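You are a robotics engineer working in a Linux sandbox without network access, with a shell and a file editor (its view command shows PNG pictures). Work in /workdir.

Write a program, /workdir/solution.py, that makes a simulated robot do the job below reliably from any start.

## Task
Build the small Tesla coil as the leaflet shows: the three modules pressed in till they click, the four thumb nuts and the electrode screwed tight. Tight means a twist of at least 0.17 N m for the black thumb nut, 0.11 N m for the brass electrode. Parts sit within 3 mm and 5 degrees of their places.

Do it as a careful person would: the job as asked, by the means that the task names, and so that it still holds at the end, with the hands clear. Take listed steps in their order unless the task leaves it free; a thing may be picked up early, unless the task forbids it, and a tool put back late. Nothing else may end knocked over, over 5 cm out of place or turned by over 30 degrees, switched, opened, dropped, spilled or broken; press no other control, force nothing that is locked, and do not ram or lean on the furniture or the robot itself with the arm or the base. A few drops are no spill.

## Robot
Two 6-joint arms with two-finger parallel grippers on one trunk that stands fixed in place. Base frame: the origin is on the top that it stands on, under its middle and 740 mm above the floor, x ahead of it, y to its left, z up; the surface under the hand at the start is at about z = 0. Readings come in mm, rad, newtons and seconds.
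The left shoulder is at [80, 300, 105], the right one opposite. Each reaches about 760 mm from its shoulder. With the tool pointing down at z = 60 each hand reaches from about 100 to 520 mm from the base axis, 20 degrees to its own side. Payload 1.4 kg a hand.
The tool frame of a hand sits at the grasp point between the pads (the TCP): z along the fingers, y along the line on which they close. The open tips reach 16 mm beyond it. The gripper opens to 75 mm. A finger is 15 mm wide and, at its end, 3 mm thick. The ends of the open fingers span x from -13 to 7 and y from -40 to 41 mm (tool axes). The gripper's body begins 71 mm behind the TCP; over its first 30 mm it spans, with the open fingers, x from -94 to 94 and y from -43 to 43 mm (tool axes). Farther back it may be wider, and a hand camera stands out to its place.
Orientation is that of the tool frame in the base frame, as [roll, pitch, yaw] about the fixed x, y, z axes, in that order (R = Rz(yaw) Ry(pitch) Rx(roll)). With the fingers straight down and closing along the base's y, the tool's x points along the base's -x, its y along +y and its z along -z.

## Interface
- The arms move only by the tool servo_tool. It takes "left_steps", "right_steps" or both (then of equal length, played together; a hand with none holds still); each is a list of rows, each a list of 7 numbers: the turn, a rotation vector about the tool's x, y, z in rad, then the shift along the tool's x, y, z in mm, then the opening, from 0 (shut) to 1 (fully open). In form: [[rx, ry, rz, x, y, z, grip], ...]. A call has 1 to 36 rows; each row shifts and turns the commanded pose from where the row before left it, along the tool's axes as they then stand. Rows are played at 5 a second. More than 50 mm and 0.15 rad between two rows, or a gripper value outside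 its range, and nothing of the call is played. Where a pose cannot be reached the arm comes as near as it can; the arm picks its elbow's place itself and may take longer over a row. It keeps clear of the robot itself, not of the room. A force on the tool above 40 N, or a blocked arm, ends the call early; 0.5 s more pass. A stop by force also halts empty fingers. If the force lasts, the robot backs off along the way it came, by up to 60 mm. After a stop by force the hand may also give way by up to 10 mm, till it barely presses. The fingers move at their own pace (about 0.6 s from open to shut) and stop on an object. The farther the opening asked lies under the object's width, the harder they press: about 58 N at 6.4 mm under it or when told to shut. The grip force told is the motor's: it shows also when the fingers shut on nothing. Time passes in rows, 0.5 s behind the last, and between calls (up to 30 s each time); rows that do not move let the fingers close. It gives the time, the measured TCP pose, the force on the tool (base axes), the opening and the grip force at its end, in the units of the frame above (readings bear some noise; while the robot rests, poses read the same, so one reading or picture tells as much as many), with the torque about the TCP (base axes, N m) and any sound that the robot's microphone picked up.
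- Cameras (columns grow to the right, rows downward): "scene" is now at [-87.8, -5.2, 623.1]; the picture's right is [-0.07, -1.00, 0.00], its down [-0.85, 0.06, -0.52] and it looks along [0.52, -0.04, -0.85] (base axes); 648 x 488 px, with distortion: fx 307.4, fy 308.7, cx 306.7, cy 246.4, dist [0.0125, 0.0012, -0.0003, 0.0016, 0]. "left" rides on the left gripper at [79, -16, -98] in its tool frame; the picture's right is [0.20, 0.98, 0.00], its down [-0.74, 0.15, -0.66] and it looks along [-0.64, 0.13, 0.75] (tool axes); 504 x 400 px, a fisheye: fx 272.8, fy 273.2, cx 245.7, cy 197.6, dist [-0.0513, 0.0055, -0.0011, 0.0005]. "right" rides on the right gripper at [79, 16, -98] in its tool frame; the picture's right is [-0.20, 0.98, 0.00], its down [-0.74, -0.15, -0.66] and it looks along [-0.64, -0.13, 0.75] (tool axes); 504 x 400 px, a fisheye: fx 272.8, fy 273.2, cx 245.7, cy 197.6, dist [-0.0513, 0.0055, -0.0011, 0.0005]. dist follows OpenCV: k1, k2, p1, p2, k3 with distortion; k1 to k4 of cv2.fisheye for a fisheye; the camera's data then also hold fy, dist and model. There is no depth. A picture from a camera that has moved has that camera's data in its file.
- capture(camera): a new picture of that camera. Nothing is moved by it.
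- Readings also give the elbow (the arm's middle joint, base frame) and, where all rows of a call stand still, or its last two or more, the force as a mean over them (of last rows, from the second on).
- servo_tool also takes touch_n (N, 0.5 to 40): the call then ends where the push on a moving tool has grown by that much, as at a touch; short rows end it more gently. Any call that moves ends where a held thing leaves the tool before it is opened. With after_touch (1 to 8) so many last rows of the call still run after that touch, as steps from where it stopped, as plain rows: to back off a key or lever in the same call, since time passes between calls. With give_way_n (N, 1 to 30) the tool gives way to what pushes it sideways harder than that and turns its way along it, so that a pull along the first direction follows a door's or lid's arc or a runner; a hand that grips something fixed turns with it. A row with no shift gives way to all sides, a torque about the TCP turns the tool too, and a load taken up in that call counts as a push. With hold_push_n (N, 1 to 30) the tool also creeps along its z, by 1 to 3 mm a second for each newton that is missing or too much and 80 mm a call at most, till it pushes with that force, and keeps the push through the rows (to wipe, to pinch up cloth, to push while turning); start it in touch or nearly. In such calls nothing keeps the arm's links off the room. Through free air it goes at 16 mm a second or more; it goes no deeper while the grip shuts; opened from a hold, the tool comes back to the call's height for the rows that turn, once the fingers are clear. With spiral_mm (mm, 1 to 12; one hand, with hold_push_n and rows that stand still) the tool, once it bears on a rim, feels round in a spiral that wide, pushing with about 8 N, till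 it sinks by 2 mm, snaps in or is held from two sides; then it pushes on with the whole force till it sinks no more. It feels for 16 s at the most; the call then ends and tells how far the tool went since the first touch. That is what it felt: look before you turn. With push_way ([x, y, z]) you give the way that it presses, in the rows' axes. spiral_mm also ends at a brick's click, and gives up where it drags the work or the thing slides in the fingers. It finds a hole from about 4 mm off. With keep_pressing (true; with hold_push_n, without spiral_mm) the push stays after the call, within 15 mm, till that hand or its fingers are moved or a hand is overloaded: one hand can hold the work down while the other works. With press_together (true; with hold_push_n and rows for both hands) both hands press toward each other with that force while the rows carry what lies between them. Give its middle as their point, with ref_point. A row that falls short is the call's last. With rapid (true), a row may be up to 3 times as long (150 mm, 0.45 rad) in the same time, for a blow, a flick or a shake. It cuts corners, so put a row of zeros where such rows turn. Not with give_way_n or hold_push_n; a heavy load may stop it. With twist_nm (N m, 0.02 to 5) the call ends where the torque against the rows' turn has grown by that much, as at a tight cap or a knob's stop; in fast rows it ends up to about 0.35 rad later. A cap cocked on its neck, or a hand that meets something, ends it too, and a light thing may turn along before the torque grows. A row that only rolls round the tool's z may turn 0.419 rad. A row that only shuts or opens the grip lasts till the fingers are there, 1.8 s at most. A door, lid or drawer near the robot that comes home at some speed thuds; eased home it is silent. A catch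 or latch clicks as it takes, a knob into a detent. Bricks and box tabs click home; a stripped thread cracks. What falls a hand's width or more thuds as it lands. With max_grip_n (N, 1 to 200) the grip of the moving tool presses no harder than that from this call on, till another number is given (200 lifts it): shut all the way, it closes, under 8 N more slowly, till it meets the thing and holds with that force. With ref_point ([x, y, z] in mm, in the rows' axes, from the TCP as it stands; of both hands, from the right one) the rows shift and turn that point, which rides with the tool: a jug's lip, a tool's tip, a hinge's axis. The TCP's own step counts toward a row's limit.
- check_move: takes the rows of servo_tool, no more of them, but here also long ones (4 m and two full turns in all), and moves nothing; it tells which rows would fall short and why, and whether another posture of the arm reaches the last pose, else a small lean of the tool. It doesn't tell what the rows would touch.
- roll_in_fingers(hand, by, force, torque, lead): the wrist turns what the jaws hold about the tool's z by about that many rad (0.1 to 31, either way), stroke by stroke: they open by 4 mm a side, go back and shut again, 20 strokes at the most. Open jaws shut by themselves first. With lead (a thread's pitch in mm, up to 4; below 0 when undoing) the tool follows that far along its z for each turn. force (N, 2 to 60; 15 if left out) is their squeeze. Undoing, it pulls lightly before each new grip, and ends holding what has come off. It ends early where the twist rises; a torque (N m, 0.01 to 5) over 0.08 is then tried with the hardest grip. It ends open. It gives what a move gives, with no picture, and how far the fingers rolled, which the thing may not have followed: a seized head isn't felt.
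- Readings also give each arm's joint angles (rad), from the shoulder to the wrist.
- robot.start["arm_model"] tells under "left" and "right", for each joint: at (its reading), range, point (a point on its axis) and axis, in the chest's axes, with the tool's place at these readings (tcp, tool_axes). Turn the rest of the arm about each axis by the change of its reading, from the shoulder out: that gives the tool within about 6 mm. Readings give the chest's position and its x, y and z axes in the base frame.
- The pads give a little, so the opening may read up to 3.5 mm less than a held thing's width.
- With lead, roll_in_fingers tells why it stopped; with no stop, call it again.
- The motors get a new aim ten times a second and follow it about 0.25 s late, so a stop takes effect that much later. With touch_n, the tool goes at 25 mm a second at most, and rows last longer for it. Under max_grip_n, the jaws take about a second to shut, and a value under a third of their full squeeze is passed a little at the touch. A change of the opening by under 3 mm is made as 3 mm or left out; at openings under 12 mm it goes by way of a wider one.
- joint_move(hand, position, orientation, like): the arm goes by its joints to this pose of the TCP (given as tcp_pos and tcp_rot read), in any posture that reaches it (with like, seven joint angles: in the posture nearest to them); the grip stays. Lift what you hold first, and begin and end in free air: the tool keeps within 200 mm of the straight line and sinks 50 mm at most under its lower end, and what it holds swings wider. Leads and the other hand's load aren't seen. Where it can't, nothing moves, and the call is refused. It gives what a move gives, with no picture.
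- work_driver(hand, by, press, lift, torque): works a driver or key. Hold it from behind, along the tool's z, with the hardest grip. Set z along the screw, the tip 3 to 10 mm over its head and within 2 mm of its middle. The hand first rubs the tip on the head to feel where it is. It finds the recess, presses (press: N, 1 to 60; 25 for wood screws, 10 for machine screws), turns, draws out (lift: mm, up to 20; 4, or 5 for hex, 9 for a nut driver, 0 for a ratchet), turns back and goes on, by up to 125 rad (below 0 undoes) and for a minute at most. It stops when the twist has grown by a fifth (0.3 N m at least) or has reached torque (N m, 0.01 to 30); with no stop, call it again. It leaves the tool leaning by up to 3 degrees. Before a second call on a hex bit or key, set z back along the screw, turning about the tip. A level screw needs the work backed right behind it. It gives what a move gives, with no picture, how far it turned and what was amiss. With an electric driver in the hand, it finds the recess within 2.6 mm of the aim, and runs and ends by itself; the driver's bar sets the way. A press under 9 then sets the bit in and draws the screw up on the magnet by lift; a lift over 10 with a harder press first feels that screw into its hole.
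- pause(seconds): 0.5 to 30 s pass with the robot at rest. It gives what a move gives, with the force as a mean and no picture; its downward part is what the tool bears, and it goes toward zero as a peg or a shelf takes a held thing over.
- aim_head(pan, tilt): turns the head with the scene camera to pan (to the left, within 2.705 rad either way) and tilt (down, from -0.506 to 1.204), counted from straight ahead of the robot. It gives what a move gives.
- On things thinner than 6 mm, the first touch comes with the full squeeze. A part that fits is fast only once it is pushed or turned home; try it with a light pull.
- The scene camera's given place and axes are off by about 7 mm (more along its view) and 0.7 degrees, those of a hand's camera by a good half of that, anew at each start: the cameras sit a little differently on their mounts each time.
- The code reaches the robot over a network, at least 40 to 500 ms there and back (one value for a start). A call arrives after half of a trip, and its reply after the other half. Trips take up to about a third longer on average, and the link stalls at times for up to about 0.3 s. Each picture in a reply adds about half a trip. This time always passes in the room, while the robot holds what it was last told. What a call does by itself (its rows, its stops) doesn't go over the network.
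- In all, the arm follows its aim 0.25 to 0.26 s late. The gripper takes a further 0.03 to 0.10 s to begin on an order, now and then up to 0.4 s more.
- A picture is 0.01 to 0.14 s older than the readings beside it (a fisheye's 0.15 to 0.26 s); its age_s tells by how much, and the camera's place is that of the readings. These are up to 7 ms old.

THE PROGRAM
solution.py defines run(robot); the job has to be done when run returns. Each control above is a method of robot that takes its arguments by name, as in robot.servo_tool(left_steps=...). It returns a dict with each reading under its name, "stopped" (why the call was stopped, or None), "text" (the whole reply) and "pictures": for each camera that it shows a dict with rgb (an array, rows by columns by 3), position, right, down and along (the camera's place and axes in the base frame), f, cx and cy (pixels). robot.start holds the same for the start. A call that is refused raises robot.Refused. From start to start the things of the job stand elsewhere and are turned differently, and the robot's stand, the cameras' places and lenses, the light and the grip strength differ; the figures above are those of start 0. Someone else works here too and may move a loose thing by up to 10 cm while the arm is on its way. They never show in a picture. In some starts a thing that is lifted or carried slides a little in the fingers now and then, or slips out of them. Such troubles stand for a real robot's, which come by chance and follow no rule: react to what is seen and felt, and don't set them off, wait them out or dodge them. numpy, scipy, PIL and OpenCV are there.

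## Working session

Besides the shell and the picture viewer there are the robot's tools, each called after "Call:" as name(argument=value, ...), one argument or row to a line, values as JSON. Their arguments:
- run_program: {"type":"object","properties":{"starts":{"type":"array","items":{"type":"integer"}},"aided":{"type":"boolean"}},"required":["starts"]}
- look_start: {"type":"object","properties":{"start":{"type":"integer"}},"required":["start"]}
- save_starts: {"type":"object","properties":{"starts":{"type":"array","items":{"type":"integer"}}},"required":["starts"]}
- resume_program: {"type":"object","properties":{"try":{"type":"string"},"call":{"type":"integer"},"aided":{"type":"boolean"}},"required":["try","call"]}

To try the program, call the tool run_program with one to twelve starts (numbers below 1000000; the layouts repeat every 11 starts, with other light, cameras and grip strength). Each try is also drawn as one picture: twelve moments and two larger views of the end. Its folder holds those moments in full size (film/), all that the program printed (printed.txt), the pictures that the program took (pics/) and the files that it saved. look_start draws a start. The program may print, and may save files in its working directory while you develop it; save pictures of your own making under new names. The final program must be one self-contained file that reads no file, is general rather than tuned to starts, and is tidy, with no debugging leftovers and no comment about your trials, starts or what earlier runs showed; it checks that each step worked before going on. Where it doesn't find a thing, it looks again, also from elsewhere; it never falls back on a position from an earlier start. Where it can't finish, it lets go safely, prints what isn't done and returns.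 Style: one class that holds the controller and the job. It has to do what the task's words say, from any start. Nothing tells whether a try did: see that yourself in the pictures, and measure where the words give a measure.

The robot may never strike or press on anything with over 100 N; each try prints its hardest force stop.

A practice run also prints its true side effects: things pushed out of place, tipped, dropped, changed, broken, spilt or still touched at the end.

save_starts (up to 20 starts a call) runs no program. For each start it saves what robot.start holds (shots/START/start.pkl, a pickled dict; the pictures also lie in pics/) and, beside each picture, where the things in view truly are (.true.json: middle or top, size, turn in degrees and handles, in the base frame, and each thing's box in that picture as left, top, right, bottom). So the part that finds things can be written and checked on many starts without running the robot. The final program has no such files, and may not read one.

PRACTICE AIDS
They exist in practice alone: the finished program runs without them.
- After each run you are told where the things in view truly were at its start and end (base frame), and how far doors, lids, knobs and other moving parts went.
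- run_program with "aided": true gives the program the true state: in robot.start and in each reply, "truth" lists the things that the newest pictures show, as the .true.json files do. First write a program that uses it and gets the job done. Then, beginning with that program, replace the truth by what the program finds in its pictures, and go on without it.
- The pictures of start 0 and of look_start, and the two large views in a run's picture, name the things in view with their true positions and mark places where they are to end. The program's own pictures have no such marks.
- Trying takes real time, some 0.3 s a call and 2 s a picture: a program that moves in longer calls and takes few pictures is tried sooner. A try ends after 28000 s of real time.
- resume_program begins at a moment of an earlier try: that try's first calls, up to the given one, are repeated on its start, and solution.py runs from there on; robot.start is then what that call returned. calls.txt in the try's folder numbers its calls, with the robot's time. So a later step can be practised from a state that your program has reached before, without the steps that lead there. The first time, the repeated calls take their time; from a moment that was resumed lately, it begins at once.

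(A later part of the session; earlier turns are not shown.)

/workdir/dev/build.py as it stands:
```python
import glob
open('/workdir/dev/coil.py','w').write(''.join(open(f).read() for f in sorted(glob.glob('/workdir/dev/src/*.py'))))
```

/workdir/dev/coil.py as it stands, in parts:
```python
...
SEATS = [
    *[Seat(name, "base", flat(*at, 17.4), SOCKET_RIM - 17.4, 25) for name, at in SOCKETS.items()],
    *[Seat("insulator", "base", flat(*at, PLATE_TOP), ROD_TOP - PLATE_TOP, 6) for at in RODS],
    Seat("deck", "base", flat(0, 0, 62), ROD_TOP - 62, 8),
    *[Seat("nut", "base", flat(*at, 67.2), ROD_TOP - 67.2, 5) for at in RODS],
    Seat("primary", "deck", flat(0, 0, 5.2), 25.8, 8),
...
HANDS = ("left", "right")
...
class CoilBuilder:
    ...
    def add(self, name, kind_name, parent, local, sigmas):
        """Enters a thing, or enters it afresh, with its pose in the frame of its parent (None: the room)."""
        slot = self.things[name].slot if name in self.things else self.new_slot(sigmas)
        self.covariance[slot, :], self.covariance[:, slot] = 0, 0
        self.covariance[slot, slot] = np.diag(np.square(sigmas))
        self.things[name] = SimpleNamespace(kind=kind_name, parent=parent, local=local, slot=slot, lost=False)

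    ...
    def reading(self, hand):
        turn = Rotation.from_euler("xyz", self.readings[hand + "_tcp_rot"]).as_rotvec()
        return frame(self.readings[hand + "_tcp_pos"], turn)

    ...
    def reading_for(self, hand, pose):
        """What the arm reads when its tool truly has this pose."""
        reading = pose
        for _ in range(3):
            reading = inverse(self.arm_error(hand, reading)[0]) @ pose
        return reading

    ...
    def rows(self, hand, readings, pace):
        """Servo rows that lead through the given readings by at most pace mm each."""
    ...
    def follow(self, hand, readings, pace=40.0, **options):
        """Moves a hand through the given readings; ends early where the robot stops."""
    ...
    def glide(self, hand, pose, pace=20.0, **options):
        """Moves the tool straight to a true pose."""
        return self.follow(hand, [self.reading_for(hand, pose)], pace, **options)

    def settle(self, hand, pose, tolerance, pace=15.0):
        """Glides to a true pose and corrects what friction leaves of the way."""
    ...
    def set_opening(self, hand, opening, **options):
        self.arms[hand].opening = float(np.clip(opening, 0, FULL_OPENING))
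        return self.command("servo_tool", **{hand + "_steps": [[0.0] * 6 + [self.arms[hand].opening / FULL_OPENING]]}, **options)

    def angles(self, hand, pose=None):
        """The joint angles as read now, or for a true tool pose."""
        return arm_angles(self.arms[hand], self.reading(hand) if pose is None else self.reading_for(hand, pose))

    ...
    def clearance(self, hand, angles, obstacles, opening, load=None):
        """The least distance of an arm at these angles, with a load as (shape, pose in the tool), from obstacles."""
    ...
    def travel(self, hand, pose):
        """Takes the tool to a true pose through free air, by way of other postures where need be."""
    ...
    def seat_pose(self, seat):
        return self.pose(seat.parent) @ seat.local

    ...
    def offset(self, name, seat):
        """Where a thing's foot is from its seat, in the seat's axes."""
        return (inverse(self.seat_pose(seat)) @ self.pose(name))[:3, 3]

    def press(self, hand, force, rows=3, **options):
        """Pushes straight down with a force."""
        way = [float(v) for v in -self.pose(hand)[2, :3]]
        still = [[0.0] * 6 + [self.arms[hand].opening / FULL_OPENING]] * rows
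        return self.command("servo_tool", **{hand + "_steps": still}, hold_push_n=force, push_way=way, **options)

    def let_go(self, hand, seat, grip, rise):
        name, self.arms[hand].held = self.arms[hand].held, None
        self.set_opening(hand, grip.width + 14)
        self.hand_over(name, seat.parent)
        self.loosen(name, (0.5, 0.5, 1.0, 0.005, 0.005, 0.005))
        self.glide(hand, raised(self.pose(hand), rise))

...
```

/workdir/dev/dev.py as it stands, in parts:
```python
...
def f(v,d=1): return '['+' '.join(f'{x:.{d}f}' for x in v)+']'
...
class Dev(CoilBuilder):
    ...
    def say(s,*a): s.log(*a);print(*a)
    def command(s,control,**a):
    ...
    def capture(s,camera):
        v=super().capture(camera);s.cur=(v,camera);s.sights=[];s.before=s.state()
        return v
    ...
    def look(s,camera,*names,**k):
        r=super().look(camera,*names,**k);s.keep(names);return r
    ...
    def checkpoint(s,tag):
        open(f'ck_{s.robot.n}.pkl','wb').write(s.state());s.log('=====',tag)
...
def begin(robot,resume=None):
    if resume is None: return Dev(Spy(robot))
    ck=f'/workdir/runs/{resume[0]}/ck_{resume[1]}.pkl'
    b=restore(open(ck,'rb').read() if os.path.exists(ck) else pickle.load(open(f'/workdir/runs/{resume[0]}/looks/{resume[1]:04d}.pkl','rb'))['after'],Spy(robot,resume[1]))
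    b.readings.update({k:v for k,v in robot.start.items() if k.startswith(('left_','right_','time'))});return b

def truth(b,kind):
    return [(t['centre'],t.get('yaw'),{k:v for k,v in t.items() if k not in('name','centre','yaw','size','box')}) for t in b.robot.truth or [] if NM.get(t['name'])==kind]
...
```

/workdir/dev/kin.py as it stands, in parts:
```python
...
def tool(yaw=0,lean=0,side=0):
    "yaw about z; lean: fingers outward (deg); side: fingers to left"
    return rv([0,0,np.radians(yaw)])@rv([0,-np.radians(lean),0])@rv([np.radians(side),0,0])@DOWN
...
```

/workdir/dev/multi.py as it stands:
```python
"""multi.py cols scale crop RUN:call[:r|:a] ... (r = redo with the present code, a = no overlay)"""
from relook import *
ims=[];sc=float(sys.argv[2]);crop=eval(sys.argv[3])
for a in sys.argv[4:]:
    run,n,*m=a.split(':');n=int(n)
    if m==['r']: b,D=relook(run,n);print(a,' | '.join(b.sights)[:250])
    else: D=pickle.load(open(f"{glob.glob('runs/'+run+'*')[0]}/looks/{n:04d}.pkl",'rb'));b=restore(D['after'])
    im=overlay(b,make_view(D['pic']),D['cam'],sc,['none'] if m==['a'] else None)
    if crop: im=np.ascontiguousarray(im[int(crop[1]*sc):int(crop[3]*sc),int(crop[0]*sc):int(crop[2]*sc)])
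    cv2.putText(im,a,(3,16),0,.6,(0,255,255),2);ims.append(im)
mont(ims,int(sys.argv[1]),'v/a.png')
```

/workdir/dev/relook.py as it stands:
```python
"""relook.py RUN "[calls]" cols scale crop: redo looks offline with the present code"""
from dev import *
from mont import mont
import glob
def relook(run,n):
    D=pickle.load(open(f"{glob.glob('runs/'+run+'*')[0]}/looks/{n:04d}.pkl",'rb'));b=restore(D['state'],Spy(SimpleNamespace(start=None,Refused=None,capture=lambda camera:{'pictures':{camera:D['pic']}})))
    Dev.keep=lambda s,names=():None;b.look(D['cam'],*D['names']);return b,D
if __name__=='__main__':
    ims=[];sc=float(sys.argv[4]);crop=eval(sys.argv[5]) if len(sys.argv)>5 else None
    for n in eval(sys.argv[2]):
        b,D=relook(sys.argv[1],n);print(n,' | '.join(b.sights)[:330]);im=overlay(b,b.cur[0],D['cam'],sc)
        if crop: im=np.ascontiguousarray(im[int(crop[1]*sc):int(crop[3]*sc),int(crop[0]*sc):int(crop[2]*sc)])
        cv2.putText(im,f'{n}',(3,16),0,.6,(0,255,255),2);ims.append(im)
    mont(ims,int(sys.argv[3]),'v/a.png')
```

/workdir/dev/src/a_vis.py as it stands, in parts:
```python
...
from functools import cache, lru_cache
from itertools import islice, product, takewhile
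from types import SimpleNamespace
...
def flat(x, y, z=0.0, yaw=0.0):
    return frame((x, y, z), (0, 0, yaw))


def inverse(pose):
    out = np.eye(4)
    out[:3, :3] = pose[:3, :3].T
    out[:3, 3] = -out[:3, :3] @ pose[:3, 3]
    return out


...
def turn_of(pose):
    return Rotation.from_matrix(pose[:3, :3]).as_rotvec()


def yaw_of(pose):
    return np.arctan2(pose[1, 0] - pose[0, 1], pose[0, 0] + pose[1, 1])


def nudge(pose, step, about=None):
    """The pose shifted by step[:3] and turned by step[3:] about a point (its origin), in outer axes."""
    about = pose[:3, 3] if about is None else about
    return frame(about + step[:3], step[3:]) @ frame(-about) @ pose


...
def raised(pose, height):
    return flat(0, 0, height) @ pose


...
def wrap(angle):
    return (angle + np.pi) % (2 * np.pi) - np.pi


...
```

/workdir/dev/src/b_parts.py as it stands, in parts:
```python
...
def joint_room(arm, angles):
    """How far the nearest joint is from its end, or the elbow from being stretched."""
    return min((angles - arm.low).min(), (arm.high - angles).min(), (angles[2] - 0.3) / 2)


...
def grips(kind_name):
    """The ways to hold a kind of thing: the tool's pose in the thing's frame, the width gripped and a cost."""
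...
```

Call:
resume_program(
  try="010_start1",
  call=149,
  aided=true,
)

```text
start 1: the program ran to its end; ended at 381 s after 18 calls; force stops 0; side effects: coil nut4 is still touched; picture: runs/014_start1/film.png
truly, at the start (base frame, mm): coil base middle [253.0, -181.0, 41.0], turned -91.0 degrees; white insulator middle [257.0, 40.0, 34.0], turned -85.0 degrees; white insulator middle [307.0, 44.0, 34.0], turned -85.0 degrees; white insulator middle [357.0, 49.0, 34.0], turned -85.0 degrees; white insulator middle [407.0, 54.0, 34.0], turned -85.0 degrees; brown deck plate middle [260.0, -390.0, 16.0], turned -90.0 degrees; red primary coil middle [304.0, -563.0, 17.0], turned -62.0 degrees; slim secondary coil middle [420.0, -213.0, 72.0], turned -111.0 degrees; brass collar middle [139.0, -490.0, 6.0], turned -106.0 degrees; small toroid middle [465.0, -326.0, 14.0], turned -53.0 degrees; finned bridge module middle [101.0, -78.0, 17.0], turned -71.0 degrees; yellow tank capacitor middle [260.0, -41.0, 17.0], turned -108.0 degrees; blue driver module middle [312.0, -24.0, 13.0], turned -78.0 degrees; black thumb nut middle [376.0, 184.0, 7.0], turned 172.0 degrees; black thumb nut middle [374.0, 111.0, 7.0], turned -162.0 degrees; black thumb nut middle [331.0, 161.0, 7.0], turned -175.0 degrees
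truly, at the end (base frame, mm): coil base middle [253.0, -181.0, 41.0], turned -91.0 degrees; white insulator middle [314.0, -108.0, 38.0], turned -79.0 degrees; white insulator middle [192.0, -254.0, 38.0], turned -120.0 degrees; white insulator middle [196.0, -105.0, 38.0], turned -73.0 degrees; brown deck plate middle [253.0, -180.0, 78.0], turned -91.0 degrees; slim secondary coil middle [420.0, -213.0, 72.0], turned -111.0 degrees; brass collar middle [139.0, -490.0, 6.0], turned -106.0 degrees; small toroid middle [465.0, -326.0, 14.0], turned -53.0 degrees; black thumb nut middle [376.0, 184.0, 7.0], turned 172.0 degrees; black thumb nut middle [374.0, 111.0, 7.0], turned -162.0 degrees; black thumb nut middle [331.0, 161.0, 7.0], turned -175.0 degrees; black thumb nut middle [314.0, -108.0, 79.0], turned 74.0 degrees; brass electrode middle [396.0, -493.0, 22.0], turned 155.0 degrees; insulator rack middle [332.0, 47.0, 11.0], turned -85.0 degrees; coil leaflet middle [575.0, 10.0, 133.0], turned -90.0 degrees
press off [0.3 1.0 11.4] F [1.1, 1.2, 3.1] M [0.0, 0.09, 0.01] w 23.2 heard None None [35.1 9.4 0.0 99.2 61.3 92.9 35.6] t 352.7
[([376.0, 184.0, 7.0], 172.0, {'tilt': 0, 'foot_top_z': [0.0, 13.0]}), ([374.0, 111.0, 7.0], -162.0, {'tilt': 0, 'foot_top_z': [0.0, 13.0]}), ([331.0, 161.0, 7.0], -175.0, {'tilt': 0, 'foot_top_z': [0.0, 13.0]}), ([313.0, -107.0, 87.0], 137.0, {'tilt': 0, 'foot_top_z': [80.0, 93.0]})]
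roll off [5.5 2.2 5.3] F [2.3, 2.8, 1.3] M [-0.07, 0.14, 0.01] w 24.5 heard None the arm has no room for the strokes [30.8 -4.3 0.0 116.8 57.4 91.4 117.5] t 380.2
{'stopped': 'the arm has no room for the strokes', 'time_s': 380.2, 'fingers rolled': 1.1, 'strokes': 4}
[([376.0, 184.0, 7.0], 172.0, {'tilt': 0, 'foot_top_z': [0.0, 13.0]}), ([374.0, 111.0, 7.0], -162.0, {'tilt': 0, 'foot_top_z': [0.0, 13.0]}), ([331.0, 161.0, 7.0], -175.0, {'tilt': 0, 'foot_top_z': [0.0, 13.0]}), ([314.0, -108.0, 79.0], 75.0, {'tilt': 0, 'foot_top_z': [73.0, 86.0]})]
```

```bash
cd /workdir; cut -c1-270 runs/014_start1/log.txt | tail -12; cat runs/014_start1/calls.txt | tail -5 | cut -c1-200;  python3 dev/multi.py 3 3 "(140,60,380,290)" 014:163 014:165 014:167
```

```text
#161 t348 LOOK right nut1 m0.50 n110 s0.2 [0.0 -0.0 -0.0][0.0 -0.1 -0.0] | bas m0.65 n26 s0.3 [0.1 0.1 -0.1][0.0 0.0 0.0] | dec m0.71 n298 s1.2 [0.0 0.3 -0.3][-0.0 -0.0 -0.0] | rac m0.71 n139 s0.4 [0.0 -0.1 -0.0] | sec m0.63 n87 s0.5 [-0.1 0.1 -0.1]
#162 t350 servo r 1  d [0.9 0.5 -4.1][0.1 0.1 -0.3] miss [0.2 -0.4 0.9] F [-2 -2 -1] M [-0.01 0.00 0.04] w 23.2 g 51.5 
#163 t350 LOOK right nut1 m0.52 n110 s0.2 [-0.0 -0.0 0.0][-0.0 -0.1 -0.0] | bas m0.63 n22 s0.1 [0.0 -0.0 0.0][-0.0 0.0 0.0] | dec m0.73 n300 s1.1 [-0.1 -0.0 -0.2][0.0 0.0 -0.0] | rac m0.71 n140 s1.1 [0.0 -0.2 -0.2] | sec m0.65 n83 s0.8 [-0.2 -0.0 -0.2]
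#163 t350 ===== over rod
#164 t353 servo r 8 {'hold_push_n': 3} d [0.8 0.1 -6.5][-0.1 -0.1 -0.0] miss [0.8 0.1 -6.5] F [1 1 3] M [0.00 0.09 0.01] w 23.2 g 51.2 
#164 t353 press off [0.3 1.0 11.4] F [1.1, 1.2, 3.1] M [0.0, 0.09, 0.01] w 23.2 heard None None [35.1 9.4 0.0 99.2 61.3 92.9 35.6] t 352.7
#165 t353 LOOK right nut1 m0.54 n109 s0.3 [0.0 -0.0 0.0][0.0 -0.0 0.0] | bas m0.65 n20 s0.1 [0.0 -0.0 0.0][-0.0 0.0 0.0] | dec m0.74 n300 s0.9 [0.1 -0.2 -0.0][-0.0 -0.0 0.0] | rac m0.71 n143 s0.8 [0.0 -0.2 -0.1] | sec m0.66 n79 s0.4 [-0.0 0.0 -0.1]
#165 t353 ===== on rod
#166 t380 roll_ r 0 {'by': 6.28, 'force': 15, 'torque': 0.25, 'lead': 1.0} d [-3.3 -9.1 -4.1][15.0 6.1 -84.6] miss [-3.3 -9.1 -4.1] F [2 3 1] M [-0.07 0.14 0.01] w 24.5 g 9.9 {'stopped': 'the arm has no room for the strokes', 'fingers rolled': 1.1, 'strokes': 4}
#166 t380 roll off [5.5 2.2 5.3] F [2.3, 2.8, 1.3] M [-0.07, 0.14, 0.01] w 24.5 heard None the arm has no room for the strokes [30.8 -4.3 0.0 116.8 57.4 91.4 117.5] t 380.2
#167 t380 LOOK right 
#167 t380 ===== rolled
163 350.1 s capture
164 352.7 s servo_tool
165 352.8 s capture
166 380.2 s roll_in_fingers
167 380.4 s capture
```

```bash
cd /workdir
cat > dev/src/f_screw.py <<'EOF'

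    # ------------------------------------------------------------ screwing

    def plan_strokes(self, name, seat):
        """The hand, the grip and the longest run of spins through which it can turn a thing on its seat."""
        pose, spins, options = self.seat_pose(seat), np.arange(2 * np.pi, -2 * np.pi, -np.pi / 24), []

        def longest(free):
            runs = [[k for k, _ in run] for good, run in groupby(enumerate(free), lambda entry: entry[1]) if good]
            return max(runs, key=len, default=[])

        for hand, grip in product(HANDS, grips(seat.kind)):
            ends = [[self.angles(hand, pose @ flat(0, 0, height, spin) @ grip.tool) for height in (0, 8)] for spin in spins[:48]] * 2
            run = longest([min(joint_room(self.arms[hand], angles) for angles in pair) > 0.06 for pair in ends])
            options.append((len(run) / (1 + grip.cost), hand, grip, run, ends))
        best = SimpleNamespace(worth=0)
        for most, hand, grip, run, ends in sorted(options, key=lambda option: -option[0]):
            if most > best.worth:
                obstacles = self.obstacles(hand, [name])
                run = [run[k] for k in longest([self.clearance(hand, ends[k][0], obstacles, grip.width + 12) > 1 for k in run])]
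                if len(run) / (1 + grip.cost) > best.worth:
                    best = SimpleNamespace(worth=len(run) / (1 + grip.cost), hand=hand, grip=grip, spins=spins[run])
        return best
EOF
sed -i 's/from itertools import islice/from itertools import groupby, islice/' dev/src/a_vis.py; python3 dev/build.py
cat > solution.py <<'EOF'
import sys; sys.path.insert(0,'/workdir/dev')
from dev import *
def run(robot):
    b=begin(robot,('014_start1',163));h='right';seat=SEATS[8+1];name='nut 1'
    def tr():
        b.capture(h);t=[t for t in truth(b,'nut') if t[0][2]>50];return t and (t[0][0],t[0][1],t[0][2]['foot_top_z'][0],t[0][2]['tilt'],truth(b,'base')[0][1])
    def st(tag,r): b.say(tag,'tcp',f((inverse(b.seat_pose(seat))@b.pose(h))[:3,3]),'F',f(r[h+'_force'],0),'M',f(r[h+'_moment'],2),'w',r[h+'_width'],r[h+'_grasp_force'],r.get('heard') or '',(r['stopped'] or '')[:120],'t',r['time_s'],tr())
    st('spiral',b.press(h,5,3,spiral_mm=2.5))
    g=SimpleNamespace(width=24.4);b.let_go(h,seat,g,20)
    b.add(name,'nut','base',seat.local@flat(0,0,6),(.2,.2,1,.002,.002,0))
    p=b.plan_strokes(name,seat);print(p.hand,np.degrees(np.arccos(-p.grip.tool[2,2])),np.degrees(p.spins[[0,-1]]))
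    z=6.0
    def at(spin,z): return b.seat_pose(seat)@flat(0,0,z,spin)@p.grip.tool
    b.travel(h,at(p.spins[0],z+20));b.look(h,name,'deck');b.settle(h,at(p.spins[0],z),1.5);b.checkpoint('at nut')
    for k in range(5):
        st('shut',b.set_opening(h,0,max_grip_n=15))
        st('turn',b.follow(h,[b.reading_for(h,at(s,z-k*.0)) for s in p.spins[1:]],48,twist_nm=0.12,hold_push_n=2))
        z=(inverse(b.seat_pose(seat))@b.pose(h))[2,3]-p.grip.tool[2,3]
        st('open',b.set_opening(h,36))
        s0=yaw_of(inverse(b.seat_pose(seat))@b.pose(h)@inverse(p.grip.tool));n=np.abs(wrap(p.spins-s0)).argmin()
        r=b.follow(h,[b.reading_for(h,at(s,z)) for s in p.spins[:max(n,1)][::-1]],48);b.checkpoint('back')
EOF
```

```text
(no output)
```

Call:
resume_program(
  try="014_start1",
  call=163,
  aided=true,
)

```text
start 1: the program ran to its end; ended at 442 s after 42 calls; force stops 0; side effects: none; picture: runs/015_start1/film.png
truly, at the start (base frame, mm): coil base middle [253.0, -181.0, 41.0], turned -91.0 degrees; white insulator middle [257.0, 40.0, 34.0], turned -85.0 degrees; white insulator middle [307.0, 44.0, 34.0], turned -85.0 degrees; white insulator middle [357.0, 49.0, 34.0], turned -85.0 degrees; white insulator middle [407.0, 54.0, 34.0], turned -85.0 degrees; brown deck plate middle [260.0, -390.0, 16.0], turned -90.0 degrees; red primary coil middle [304.0, -563.0, 17.0], turned -62.0 degrees; slim secondary coil middle [420.0, -213.0, 72.0], turned -111.0 degrees; brass collar middle [139.0, -490.0, 6.0], turned -106.0 degrees; small toroid middle [465.0, -326.0, 14.0], turned -53.0 degrees; finned bridge module middle [101.0, -78.0, 17.0], turned -71.0 degrees; yellow tank capacitor middle [260.0, -41.0, 17.0], turned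 -108.0 degrees; blue driver module middle [312.0, -24.0, 13.0], turned -78.0 degrees; black thumb nut middle [376.0, 184.0, 7.0], turned 172.0 degrees; black thumb nut middle [374.0, 111.0, 7.0], turned -162.0 degrees; black thumb nut middle [331.0, 161.0, 7.0], turned -175.0 degrees
truly, at the end (base frame, mm): coil base middle [253.0, -181.0, 41.0], turned -91.0 degrees; white insulator middle [311.0, -257.0, 38.0], turned -141.0 degrees; white insulator middle [315.0, -108.0, 38.0], turned -79.0 degrees; white insulator middle [192.0, -254.0, 38.0], turned -120.0 degrees; white insulator middle [197.0, -105.0, 38.0], turned -73.0 degrees; brown deck plate middle [253.0, -181.0, 78.0], turned -92.0 degrees; slim secondary coil middle [420.0, -213.0, 72.0], turned -111.0 degrees; brass collar middle [139.0, -490.0, 6.0], turned -106.0 degrees; small toroid middle [465.0, -326.0, 14.0], turned -53.0 degrees; black thumb nut middle [376.0, 184.0, 7.0], turned 172.0 degrees; black thumb nut middle [374.0, 111.0, 7.0], turned -162.0 degrees; black thumb nut middle [331.0, 161.0, 7.0], turned -175.0 degrees; black thumb nut middle [314.0, -108.0, 77.0], turned 120.0 degrees; insulator rack middle [332.0, 47.0, 11.0], turned -85.0 degrees; coil leaflet middle [575.0, 10.0, 133.0], turned -90.0 degrees
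spiral tcp [0.1 1.6 24.6] F [0 0 1] M [-0.08 0.15 0.02] w 23.2 51.5  stopped in row 3 (right hand): it sank and bears again, or is held from two sides; the commanded pose is now the measure t 354.4 ([314.0, -108.0, 79.0], 136.0, 73.0, 0, -91.0)
right 0.0 [247.5   7.5]
shut tcp [0.1 -0.9 23.5] F [0 0 0] M [0.02 0.03 -0.01] w 23.9 13.7   t 369.4 ([314.0, -108.0, 79.0], 136.0, 73.0, 0, -91.0)
turn tcp [0.1 0.4 21.5] F [4 -1 4] M [0.07 0.05 0.08] w 23.9 12.3   t 378.9 ([314.0, -108.0, 79.0], -100.0, 72.0, 0, -91.0)
open tcp [0.3 0.4 21.1] F [-0 0 1] M [-0.04 -0.01 0.01] w 35.6 0.1   t 380.2 ([314.0, -108.0, 79.0], -100.0, 72.0, 0, -91.0)
shut tcp [0.1 -1.3 20.7] F [2 2 2] M [-0.05 0.08 0.04] w 23.9 9.5   t 389.4 ([314.0, -108.0, 79.0], -100.0, 72.0, 0, -91.0)
turn tcp [1.1 0.3 18.0] F [0 -2 4] M [-0.10 0.01 0.07] w 23.9 9.3   t 397.6 ([314.0, -108.0, 78.0], 22.0, 72.0, 0, -91.0)
open tcp [0.4 0.0 18.3] F [1 -0 2] M [-0.05 0.01 0.02] w 36.0 0.0   t 398.8 ([314.0, -108.0, 78.0], 22.0, 72.0, 0, -91.0)
shut tcp [-2.7 -9.0 18.5] F [-6 0 6] M [0.09 -0.07 -0.03] w 20.1 9.2   t 408.1 ([314.0, -108.0, 78.0], 21.0, 72.0, 0, -91.0)
turn tcp [-16.0 -5.3 18.7] F [-2 1 3] M [-0.03 -0.03 -0.04] w 0.0 30.1  stopped in row 8 (right hand): the held thing left the tool; the commanded pose is now the measured one t 411.0 ([314.0, -108.0, 78.0], -13.0, 72.0, 0, -91.0)
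open tcp [-11.6 -8.5 19.6] F [-1 -0 2] M [0.04 0.08 -0.04] w 36.0 0.0   t 412.4 ([314.0, -108.0, 78.0], -13.0, 72.0, 0, -91.0)
shut tcp [1.2 0.8 18.5] F [-1 -1 4] M [0.14 -0.06 -0.06] w 23.9 13.7   t 416.5 ([314.0, -108.0, 78.0], -11.0, 72.0, 0, -91.0)
turn tcp [1.1 0.7 18.7] F [0 3 3] M [0.17 -0.20 -0.13] w 23.9 13.6  stopped in row 4 (right hand): the torque grew by the amount asked; the commanded pose is now the measured one t 418.8 ([314.0, -108.0, 78.0], -33.0, 71.0, 0, -91.0)
open tcp [4.2 -2.4 18.8] F [1 1 5] M [0.04 0.03 -0.04] w 35.6 0.0   t 420.2 ([314.0, -108.0, 78.0], -33.0, 71.0, 0, -91.0)
shut tcp [1.3 2.4 18.9] F [-3 -3 -0] M [0.03 -0.07 0.00] w 24.2 13.4   t 423.5 ([314.0, -108.0, 78.0], -33.0, 71.0, 0, -91.0)
turn tcp [-1.8 -0.7 17.7] F [-3 -1 -1] M [-0.07 0.06 -0.01] w 24.2 12.4  stopped in row 30 (right hand): the torque grew by the amount asked; the commanded pose is now the measured one t 433.9 ([314.0, -108.0, 77.0], 120.0, 71.0, 0, -91.0)
open tcp [-1.9 -0.7 17.9] F [-1 -2 -2] M [0.01 0.01 0.00] w 36.0 0.1   t 435.1 ([314.0, -108.0, 77.0], 120.0, 71.0, 0, -91.0)
```

```bash
cd /workdir; cat runs/015_start1/printed.txt | cut -c1-250 | head -8
```

```text
spiral tcp [0.1 1.6 24.6] F [0 0 1] M [-0.08 0.15 0.02] w 23.2 51.5  stopped in row 3 (right hand): it sank and bears again, or is held from two sides; the commanded pose is now the measure t 354.4 ([314.0, -108.0, 79.0], 136.0, 73.0, 0, -91.0)
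right 0.0 [247.5   7.5]
shut tcp [0.1 -0.9 23.5] F [0 0 0] M [0.02 0.03 -0.01] w 23.9 13.7   t 369.4 ([314.0, -108.0, 79.0], 136.0, 73.0, 0, -91.0)
turn tcp [0.1 0.4 21.5] F [4 -1 4] M [0.07 0.05 0.08] w 23.9 12.3   t 378.9 ([314.0, -108.0, 79.0], -100.0, 72.0, 0, -91.0)
open tcp [0.3 0.4 21.1] F [-0 0 1] M [-0.04 -0.01 0.01] w 35.6 0.1   t 380.2 ([314.0, -108.0, 79.0], -100.0, 72.0, 0, -91.0)
shut tcp [0.1 -1.3 20.7] F [2 2 2] M [-0.05 0.08 0.04] w 23.9 9.5   t 389.4 ([314.0, -108.0, 79.0], -100.0, 72.0, 0, -91.0)
turn tcp [1.1 0.3 18.0] F [0 -2 4] M [-0.10 0.01 0.07] w 23.9 9.3   t 397.6 ([314.0, -108.0, 78.0], 22.0, 72.0, 0, -91.0)
open tcp [0.4 0.0 18.3] F [1 -0 2] M [-0.05 0.01 0.02] w 36.0 0.0   t 398.8 ([314.0, -108.0, 78.0], 22.0, 72.0, 0, -91.0)
```

```bash
cd /workdir; ls runs/015_start1/ck*; cat > solution.py <<'EOF'
import sys; sys.path.insert(0,'/workdir/dev')
from dev import *
def run(robot):
    b=begin(robot,('015_start1',171));h='right';seat=SEATS[8+1];name='nut 1';arm=b.arms[h]
    def tr():
        b.capture(h);t=[t for t in truth(b,'nut') if t[0][2]>50];return t and (t[0][1],t[0][0][2],t[0][2]['foot_top_z'],truth(b,'base')[0][1])
    def st(tag,r,t=1): b.say(tag,'tcp',f((inverse(b.seat_pose(seat))@b.pose(h))[:3,3]),'F',f(r[h+'_force'],0),'M',f(r[h+'_moment'],2),'w',r[h+'_width'],r[h+'_grasp_force'],r.get('heard') or '',(r['stopped'] or '')[11:60],'t',r['time_s'],t and tr())
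    p=b.plan_strokes(name,seat);z=6.0
    def at(spin,z): return b.seat_pose(seat)@flat(0,0,z,spin)@p.grip.tool
    def spin(): s0=yaw_of(inverse(b.seat_pose(seat))@b.pose(h)@inverse(p.grip.tool));m=p.spins.mean();return m+wrap(s0-m)
    def sweep(s1,z,step,**o):
        s0=spin();n=int(abs(s1-s0)/step)+1;rows=[];last=b.reading(h)
        for s in np.linspace(s0,s1,n+1)[1:]:
            q=b.reading_for(h,at(s,z));l=inverse(last)@q;last=q;rows.append([*map(float,turn_of(l)),*map(float,l[:3,3]),arm.opening/75])
        return b.command('servo_tool',**{h+'_steps':rows},**o)
    for k in range(12):
        r=b.set_opening(h,0,max_grip_n=15)
        s0=spin();r=sweep(p.spins[-1],z,.3,rapid=True,twist_nm=0.15);st('turn',r);z=max(z-(s0-spin())/6.28,0.5)
        if r['stopped'] and k>4: break
        b.set_opening(h,36);st('back',sweep(p.spins[0],z,.4,rapid=True),0)
    b.set_opening(h,36);sweep(p.spins[3],z,.4,rapid=True);b.checkpoint('snug')
    st('shut',b.set_opening(h,0,max_grip_n=200))
    for k in range(24):
        r=b.command('servo_tool',**{h+'_steps':[[0,0,.04,0,0,0,0],[0]*7,[0]*7]});print(k,f'{np.degrees(spin()):.1f}',r[h+'_moment'][2],r.get('heard') or '',tr()[::3] if k%2 else '')
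EOF
```

```text
runs/015_start1/ck_170.pkl
runs/015_start1/ck_177.pkl
runs/015_start1/ck_184.pkl
runs/015_start1/ck_191.pkl
runs/015_start1/ck_198.pkl
runs/015_start1/ck_205.pkl
```

```bash
cd /workdir; sed -i "s/'015_start1',171/'015_start1',170/" solution.py
```

```text
(no output)
```

Call:
resume_program(
  try="015_start1",
  call=170,
  aided=true,
)

```text
start 1: the program ran to its end; ended at 496 s after 88 calls; force stops 0; side effects: coil deck is still touched; coil nut4 is still touched; picture: runs/016_start1/film.png
truly, at the start (base frame, mm): coil base middle [253.0, -181.0, 41.0], turned -91.0 degrees; white insulator middle [257.0, 40.0, 34.0], turned -85.0 degrees; white insulator middle [307.0, 44.0, 34.0], turned -85.0 degrees; white insulator middle [357.0, 49.0, 34.0], turned -85.0 degrees; white insulator middle [407.0, 54.0, 34.0], turned -85.0 degrees; brown deck plate middle [260.0, -390.0, 16.0], turned -90.0 degrees; red primary coil middle [304.0, -563.0, 17.0], turned -62.0 degrees; slim secondary coil middle [420.0, -213.0, 72.0], turned -111.0 degrees; brass collar middle [139.0, -490.0, 6.0], turned -106.0 degrees; small toroid middle [465.0, -326.0, 14.0], turned -53.0 degrees; finned bridge module middle [101.0, -78.0, 17.0], turned -71.0 degrees; yellow tank capacitor middle [260.0, -41.0, 17.0], turned -108.0 degrees; blue driver module middle [312.0, -24.0, 13.0], turned -78.0 degrees; black thumb nut middle [376.0, 184.0, 7.0], turned 172.0 degrees; black thumb nut middle [374.0, 111.0, 7.0], turned -162.0 degrees; black thumb nut middle [331.0, 161.0, 7.0], turned -175.0 degrees
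truly, at the end (base frame, mm): coil base middle [253.0, -181.0, 41.0], turned -91.0 degrees; white insulator middle [192.0, -254.0, 38.0], turned -120.0 degrees; white insulator middle [196.0, -105.0, 38.0], turned -73.0 degrees; brown deck plate middle [253.0, -181.0, 78.0], turned -92.0 degrees; red primary coil middle [304.0, -563.0, 17.0], turned -62.0 degrees; slim secondary coil middle [420.0, -213.0, 72.0], turned -111.0 degrees; brass collar middle [139.0, -490.0, 6.0], turned -106.0 degrees; small toroid middle [465.0, -326.0, 14.0], turned -53.0 degrees; black thumb nut middle [376.0, 184.0, 7.0], turned 172.0 degrees; black thumb nut middle [374.0, 111.0, 7.0], turned -162.0 degrees; black thumb nut middle [331.0, 161.0, 7.0], turned -175.0 degrees; black thumb nut middle [314.0, -108.0, 73.0], turned 66.0 degrees; insulator rack middle [332.0, 47.0, 11.0], turned -85.0 degrees; coil leaflet middle [575.0, 10.0, 133.0], turned -90.0 degrees
F [4 2 -0] M [0.04 -0.15 0.02] w 23.9 12.6   t 374.2 (-101.0, 79.0, [72.0, 85.0], -91.0)
back tcp [-0.3 -1.3 23.7] F [3 3 0] M [-0.04 0.03 -0.01] w 35.6 0.0   t 378.4 0
turn tcp [0.9 0.6 23.2] F [3 2 0] M [0.05 -0.12 0.05] w 23.9 8.8   t 383.6 (21.0, 78.0, [72.0, 85.0], -91.0)
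back tcp [-1.9 0.1 22.6] F [2 2 2] M [-0.05 0.02 -0.01] w 35.6 0.1   t 388.0 0
turn tcp [1.0 0.7 21.8] F [5 2 -1] M [-0.04 0.02 0.09] w 23.6 13.5   t 393.3 (142.0, 77.0, [71.0, 84.0], -91.0)
back tcp [-1.8 -1.0 22.4] F [-2 -1 -1] M [0.01 -0.04 0.01] w 35.6 0.2   t 397.6 0
turn tcp [1.1 0.7 21.6] F [5 1 0] M [-0.01 0.19 0.03] w 23.6 13.4   t 402.9 (-98.0, 77.0, [70.0, 83.0], -91.0)
back tcp [-2.3 0.2 22.4] F [1 0 -0] M [0.03 0.02 -0.02] w 35.6 0.1   t 407.1 0
turn tcp [0.4 0.6 21.5] F [3 0 3] M [0.07 -0.10 0.04] w 23.9 9.1   t 412.4 (22.0, 76.0, [70.0, 83.0], -91.0)
back tcp [-0.2 -0.6 20.7] F [2 2 0] M [-0.05 0.00 -0.05] w 35.6 0.2   t 416.7 0
turn tcp [1.2 0.9 20.0] F [2 0 0] M [0.08 -0.18 0.08] w 23.6 15.0   t 421.9 (143.0, 75.0, [69.0, 82.0], -91.0)
back tcp [-1.1 -0.3 20.4] F [1 2 1] M [-0.03 -0.02 -0.04] w 35.6 0.0   t 426.2 0
turn tcp [0.9 0.6 19.6] F [5 -0 1] M [-0.01 0.17 0.11] w 23.9 8.8   t 431.6 (-97.0, 75.0, [68.0, 81.0], -91.0)
back tcp [-2.2 -1.0 20.1] F [3 3 2] M [-0.04 0.05 -0.05] w 35.6 0.1   t 435.9 0
turn tcp [1.0 0.6 19.0] F [2 -0 2] M [-0.12 -0.13 0.08] w 23.6 13.5   t 441.1 (24.0, 74.0, [68.0, 81.0], -91.0)
back tcp [-1.2 0.2 19.1] F [3 3 2] M [0.03 0.03 0.01] w 35.6 0.1   t 445.4 0
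turn tcp [0.5 0.8 18.4] F [4 2 1] M [-0.03 0.13 0.10] w 23.9 12.1   t 450.7 (144.0, 73.0, [67.0, 80.0], -91.0)
back tcp [-1.7 -1.1 19.9] F [3 2 1] M [0.03 0.09 -0.05] w 35.6 0.0   t 455.0 0
turn tcp [0.2 -0.2 19.4] F [2 2 2] M [-0.07 0.04 -0.08] w 23.9 13.7  row 3 (right hand): the torque grew by the amount t 458.1 (120.0, 73.0, [67.0, 80.0], -91.0)
shut tcp [-0.2 -0.4 18.4] F [2 1 5] M [-0.06 0.16 -0.01] w 23.2 51.9   t 461.4 (120.0, 73.0, [67.0, 80.0], -91.0)
0 223.3 0.08  
1 221.4 0.09  (116.0, -91.0)
2 219.0 0.11  
3 216.7 0.13  (112.0, -91.0)
4 214.4 0.2  
5 212.7 0.15  (108.0, -91.0)
6 210.4 0.15  
7 207.8 0.17  (103.0, -91.0)
8 205.8 0.16  
9 203.3 0.18  (98.0, -91.0)
10 201.2 0.15  
11 198.6 0.14  (94.0, -91.0)
12 196.8 0.16  
13 194.4 0.17  (89.0, -91.0)
14 192.1 0.15  
15 189.7 0.16  (85.0, -91.0)
16 187.8 0.17  
17 185.0 0.16  (80.0, -91.0)
18 183.0 0.13  
19 180.6 0.16  (76.0, -91.0)
20 178.6 0.1  
21 176.2 0.13  (71.0, -91.0)
22 173.9 0.15  
23 171.4 0.16  (66.0, -91.0)
```

```bash
cd /workdir; cat runs/016_start1/printed.txt | cut -c1-200 | head -22
```

```text
turn tcp [1.0 1.1 23.2] F [4 2 -0] M [0.04 -0.15 0.02] w 23.9 12.6   t 374.2 (-101.0, 79.0, [72.0, 85.0], -91.0)
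back tcp [-0.3 -1.3 23.7] F [3 3 0] M [-0.04 0.03 -0.01] w 35.6 0.0   t 378.4 0
turn tcp [0.9 0.6 23.2] F [3 2 0] M [0.05 -0.12 0.05] w 23.9 8.8   t 383.6 (21.0, 78.0, [72.0, 85.0], -91.0)
back tcp [-1.9 0.1 22.6] F [2 2 2] M [-0.05 0.02 -0.01] w 35.6 0.1   t 388.0 0
turn tcp [1.0 0.7 21.8] F [5 2 -1] M [-0.04 0.02 0.09] w 23.6 13.5   t 393.3 (142.0, 77.0, [71.0, 84.0], -91.0)
back tcp [-1.8 -1.0 22.4] F [-2 -1 -1] M [0.01 -0.04 0.01] w 35.6 0.2   t 397.6 0
turn tcp [1.1 0.7 21.6] F [5 1 0] M [-0.01 0.19 0.03] w 23.6 13.4   t 402.9 (-98.0, 77.0, [70.0, 83.0], -91.0)
back tcp [-2.3 0.2 22.4] F [1 0 -0] M [0.03 0.02 -0.02] w 35.6 0.1   t 407.1 0
turn tcp [0.4 0.6 21.5] F [3 0 3] M [0.07 -0.10 0.04] w 23.9 9.1   t 412.4 (22.0, 76.0, [70.0, 83.0], -91.0)
back tcp [-0.2 -0.6 20.7] F [2 2 0] M [-0.05 0.00 -0.05] w 35.6 0.2   t 416.7 0
turn tcp [1.2 0.9 20.0] F [2 0 0] M [0.08 -0.18 0.08] w 23.6 15.0   t 421.9 (143.0, 75.0, [69.0, 82.0], -91.0)
back tcp [-1.1 -0.3 20.4] F [1 2 1] M [-0.03 -0.02 -0.04] w 35.6 0.0   t 426.2 0
turn tcp [0.9 0.6 19.6] F [5 -0 1] M [-0.01 0.17 0.11] w 23.9 8.8   t 431.6 (-97.0, 75.0, [68.0, 81.0], -91.0)
back tcp [-2.2 -1.0 20.1] F [3 3 2] M [-0.04 0.05 -0.05] w 35.6 0.1   t 435.9 0
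turn tcp [1.0 0.6 19.0] F [2 -0 2] M [-0.12 -0.13 0.08] w 23.6 13.5   t 441.1 (24.0, 74.0, [68.0, 81.0], -91.0)
back tcp [-1.2 0.2 19.1] F [3 3 2] M [0.03 0.03 0.01] w 35.6 0.1   t 445.4 0
turn tcp [0.5 0.8 18.4] F [4 2 1] M [-0.03 0.13 0.10] w 23.9 12.1   t 450.7 (144.0, 73.0, [67.0, 80.0], -91.0)
back tcp [-1.7 -1.1 19.9] F [3 2 1] M [0.03 0.09 -0.05] w 35.6 0.0   t 455.0 0
turn tcp [0.2 -0.2 19.4] F [2 2 2] M [-0.07 0.04 -0.08] w 23.9 13.7  row 3 (right hand): the torque grew by the amount t 458.1 (120.0, 73.0, [67.0, 80.0], -91.0)
shut tcp [-0.2 -0.4 18.4] F [2 1 5] M [-0.06 0.16 -0.01] w 23.2 51.9   t 461.4 (120.0, 73.0, [67.0, 80.0], -91.0)
0 223.3 0.08  
1 221.4 0.09  (116.0, -91.0)
```

```bash
cd /workdir; ls runs/016_start1/ck*; cat > solution.py <<'EOF'
import sys; sys.path.insert(0,'/workdir/dev')
from dev import *
import glob
def run(robot):
    n=int(glob.glob('/workdir/runs/016_start1/ck_*')[0].split('_')[-1][:-4])
    b=begin(robot,('016_start1',n));h='right';seat=SEATS[8+1];name='nut 1';arm=b.arms[h]
    def tr():
        b.capture(h);t=[t for t in truth(b,'nut') if t[0][2]>50];return t and (t[0][1],t[0][2]['foot_top_z'],truth(b,'base')[0][1])
    p=b.plan_strokes(name,seat)
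    def spin(): s0=yaw_of(inverse(b.seat_pose(seat))@b.pose(h)@inverse(p.grip.tool));m=p.spins.mean();return m+wrap(s0-m)
    b.glide(h,raised(b.pose(h),4))
    b.set_opening(h,0,max_grip_n=200);print(truth(b,'deck'),tr(),truth(b,'deck'))
    for k in range(36):
        r=b.command('servo_tool',**{h+'_steps':[[0,0,.1,0,0,0,0],[0]*7,[0]*7]});print(f'{np.degrees(spin()):.1f}',r[h+'_moment'][2],r.get('heard') or '',tr() if k%4==3 else '',end=' | ')
EOF
```

```text
runs/016_start1/ck_220.pkl
```

Call:
resume_program(
  try="016_start1",
  call=220,
  aided=true,
)

```text
start 1: the program ran to its end; ended at 514 s after 48 calls; force stops 0; side effects: coil deck is still touched; picture: runs/017_start1/film.png
truly, at the start (base frame, mm): coil base middle [253.0, -181.0, 41.0], turned -91.0 degrees; white insulator middle [257.0, 40.0, 34.0], turned -85.0 degrees; white insulator middle [307.0, 44.0, 34.0], turned -85.0 degrees; white insulator middle [357.0, 49.0, 34.0], turned -85.0 degrees; white insulator middle [407.0, 54.0, 34.0], turned -85.0 degrees; brown deck plate middle [260.0, -390.0, 16.0], turned -90.0 degrees; red primary coil middle [304.0, -563.0, 17.0], turned -62.0 degrees; slim secondary coil middle [420.0, -213.0, 72.0], turned -111.0 degrees; brass collar middle [139.0, -490.0, 6.0], turned -106.0 degrees; small toroid middle [465.0, -326.0, 14.0], turned -53.0 degrees; finned bridge module middle [101.0, -78.0, 17.0], turned -71.0 degrees; yellow tank capacitor middle [260.0, -41.0, 17.0], turned -108.0 degrees; blue driver module middle [312.0, -24.0, 13.0], turned -78.0 degrees; black thumb nut middle [376.0, 184.0, 7.0], turned 172.0 degrees; black thumb nut middle [374.0, 111.0, 7.0], turned -162.0 degrees; black thumb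 nut middle [331.0, 161.0, 7.0], turned -175.0 degrees
truly, at the end (base frame, mm): coil base middle [253.0, -181.0, 41.0], turned -91.0 degrees; white insulator middle [314.0, -108.0, 38.0], turned -79.0 degrees; white insulator middle [192.0, -254.0, 38.0], turned -120.0 degrees; white insulator middle [196.0, -105.0, 38.0], turned -73.0 degrees; brown deck plate middle [253.0, -181.0, 78.0], turned -92.0 degrees; slim secondary coil middle [420.0, -213.0, 72.0], turned -111.0 degrees; brass collar middle [139.0, -490.0, 6.0], turned -106.0 degrees; small toroid middle [465.0, -326.0, 14.0], turned -53.0 degrees; black thumb nut middle [376.0, 184.0, 7.0], turned 172.0 degrees; black thumb nut middle [374.0, 111.0, 7.0], turned -162.0 degrees; black thumb nut middle [331.0, 161.0, 7.0], turned -175.0 degrees; black thumb nut middle [314.0, -108.0, 73.0], turned 85.0 degrees; insulator rack middle [332.0, 47.0, 11.0], turned -85.0 degrees; coil leaflet middle [575.0, 10.0, 133.0], turned -90.0 degrees
[] (120.0, [67.0, 80.0], -91.0) [([253.0, -181.0, 78.0], -92.0, {'tilt': 0, 'foot_top_z': [62.0, 93.0]})]
221.0 0.18   | 215.8 0.29   | 210.5 0.4   | 205.2 0.42  (101.0, [67.0, 80.0], -91.0) | 199.7 0.56   | 194.3 0.57   | 189.3 0.64   | 183.1 0.54  (87.0, [67.0, 80.0], -91.0) | 176.9 0.44   | 169.9 0.2   | 164.9 0.39   | 159.8 0.53  (86.0, [67.0, 80.0], -91.0) | 154.5 0.58   | 146.8 0.18   | 141.5 0.3   | 136.6 0.41  (85.0, [67.0, 80.0], -91.0) | 128.7 -0.01   | 123.4 0.02   | 117.6 0.06   | 111.6 0.02  (85.0, [67.0, 80.0], -91.0) | 106.1 0.01   | 100.1 0.04   | 94.9 0.0   | 88.8 0.03  (85.0, [67.0, 80.0], -91.0) | 83.2 0.04   | 77.5 0.02   | 71.4 0.06   | 65.9 0.01  (85.0, [67.0, 80.0], -91.0) | 60.4 0.05   | 54.5 0.01   | 48.8 0.02   | 43.1 0.03  (85.0, [67.0, 80.0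], -91.0) | 37.4 0.02   | 31.5 0.02   | 25.9 0.0   | 20.1 0.0  (85.0, [67.0, 80.0], -91.0) |
```

```bash
cd /workdir; ls runs/017_start1/pics | grep png | head -20 | tr '\n' ' '; ls runs/016_start1/pics | grep png | tail -14 | tr '\n' ' '; ls runs/017_start1/film; python3 - <<'EOF'
import cv2,glob,numpy as np
a=sorted(glob.glob('/workdir/runs/017_start1/pics/*right.png'));b=sorted(glob.glob('/workdir/runs/016_start1/pics/*right.png'))
L=[a[0],a[1],a[2],a[3],a[4],b[-13],b[-7],b[-1]]
ims=[cv2.resize(cv2.imread(x)[90:230,180:320],None,fx=3,fy=3,interpolation=cv2.INTER_CUBIC) for x in L]
ims=[np.clip(255*(i/255.)**.6,0,255).astype(np.uint8) for i in ims]
cv2.imwrite('/workdir/v/a.png',np.vstack([np.hstack(ims[:4]),np.hstack(ims[4:])]))
EOF
```

```text
261_right.png 266_right.png 271_right.png 277_right.png 282_right.png 287_right.png 292_right.png 297_right.png 303_right.png 308_right.png 254_right.png 258_right.png 262_right.png 265_right.png 268_right.png 271_right.png 274_right.png 277_right.png 280_right.png 283_right.png 286_right.png 290_right.png 293_right.png 296_right.png 00_366s.png
01_388s.png
02_388s.png
03_409s.png
04_432s.png
05_432s.png
06_455s.png
07_455s.png
08_480s.png
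09_507s.png
10_507s.png
11_514s.png
```

View /workdir/v/a.png

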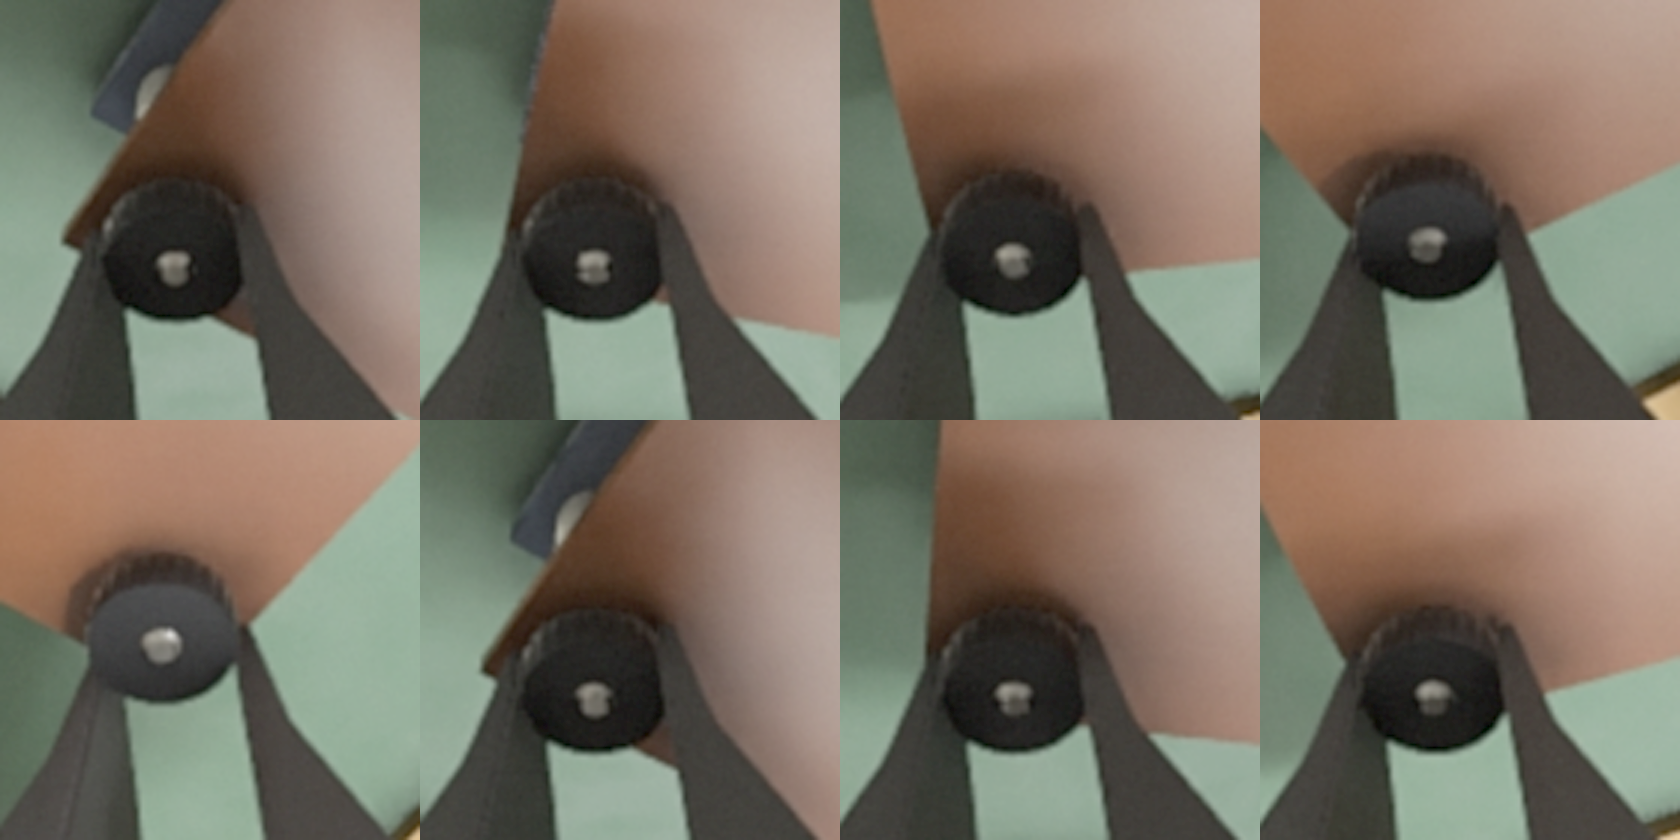

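```bash
cd /workdir; cat > solution.py <<'EOF'
import sys; sys.path.insert(0,'/workdir/dev')
from dev import *
def run(robot):
    b=begin(robot,('016_start1',220));h='right';seat=SEATS[8+1];name='nut 1';arm=b.arms[h]
    def tr():
        b.capture(h);t=[t for t in truth(b,'nut') if t[0][2]>50];return t and t[0][1]
    p=b.plan_strokes(name,seat)
    def at(spin,z): return b.seat_pose(seat)@flat(0,0,z,spin)@p.grip.tool
    def spin(): s0=yaw_of(inverse(b.seat_pose(seat))@b.pose(h)@inverse(p.grip.tool));m=p.spins.mean();return m+wrap(s0-m)
    def tcp(): return f((inverse(b.seat_pose(seat))@b.pose(h))[:3,3])
    def steps(n,d,**o):
        for k in range(n):
            c=b.seat_pose(seat)[:3,3];q=nudge(b.pose(h),np.r_[0,0,0,0,0,-d],c);l=inverse(b.reading(h))@b.reading_for(h,q)
            r=b.command('servo_tool',**{h+'_steps':[[*map(float,turn_of(l)),*map(float,l[:3,3]),0],[0]*7,[0]*7]},**o);print(f'{np.degrees(spin()):.0f}',r[h+'_moment'][2],f"{r[h+'_force'][2]:.0f}",r.get('heard') or '',end='|')
        print(' nut',tr(),tcp())
    b.add(name,'nut','base',seat.local,(.2,.2,1,.002,.002,0))
    b.settle(h,at(spin(),12),1);b.look(h,name,'deck');b.settle(h,at(spin(),5),1);b.look(h,name,'deck');print('nut est',f(b.offset(name,seat)),'deck',f(b.offset('deck',SEATS[7])))
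    r=b.press(h,3,8);print('touch',tcp(),r[h+'_mean force']);b.look(h,name,'deck');print('touch',tcp())
    b.glide(h,at(spin(),6));b.settle(h,at(spin(),3.5),1);print(tcp(),tr())
    b.set_opening(h,0,max_grip_n=200);steps(8,.06)
    b.set_opening(h,36);print('open',tr());b.settle(h,at(spin(),3.5),1);b.set_opening(h,0);steps(4,.03)
    print('pressing');steps(6,.03,hold_push_n=8);b.press(h,1,6)
    b.set_opening(h,36);b.settle(h,at(spin(),3.5),1);b.set_opening(h,0);steps(4,.03)
    b.set_opening(h,36);b.settle(h,at(spin(),3.5),1);b.set_opening(h,0);print('back');steps(10,-.04)
EOF
```

```text
(no output)
```

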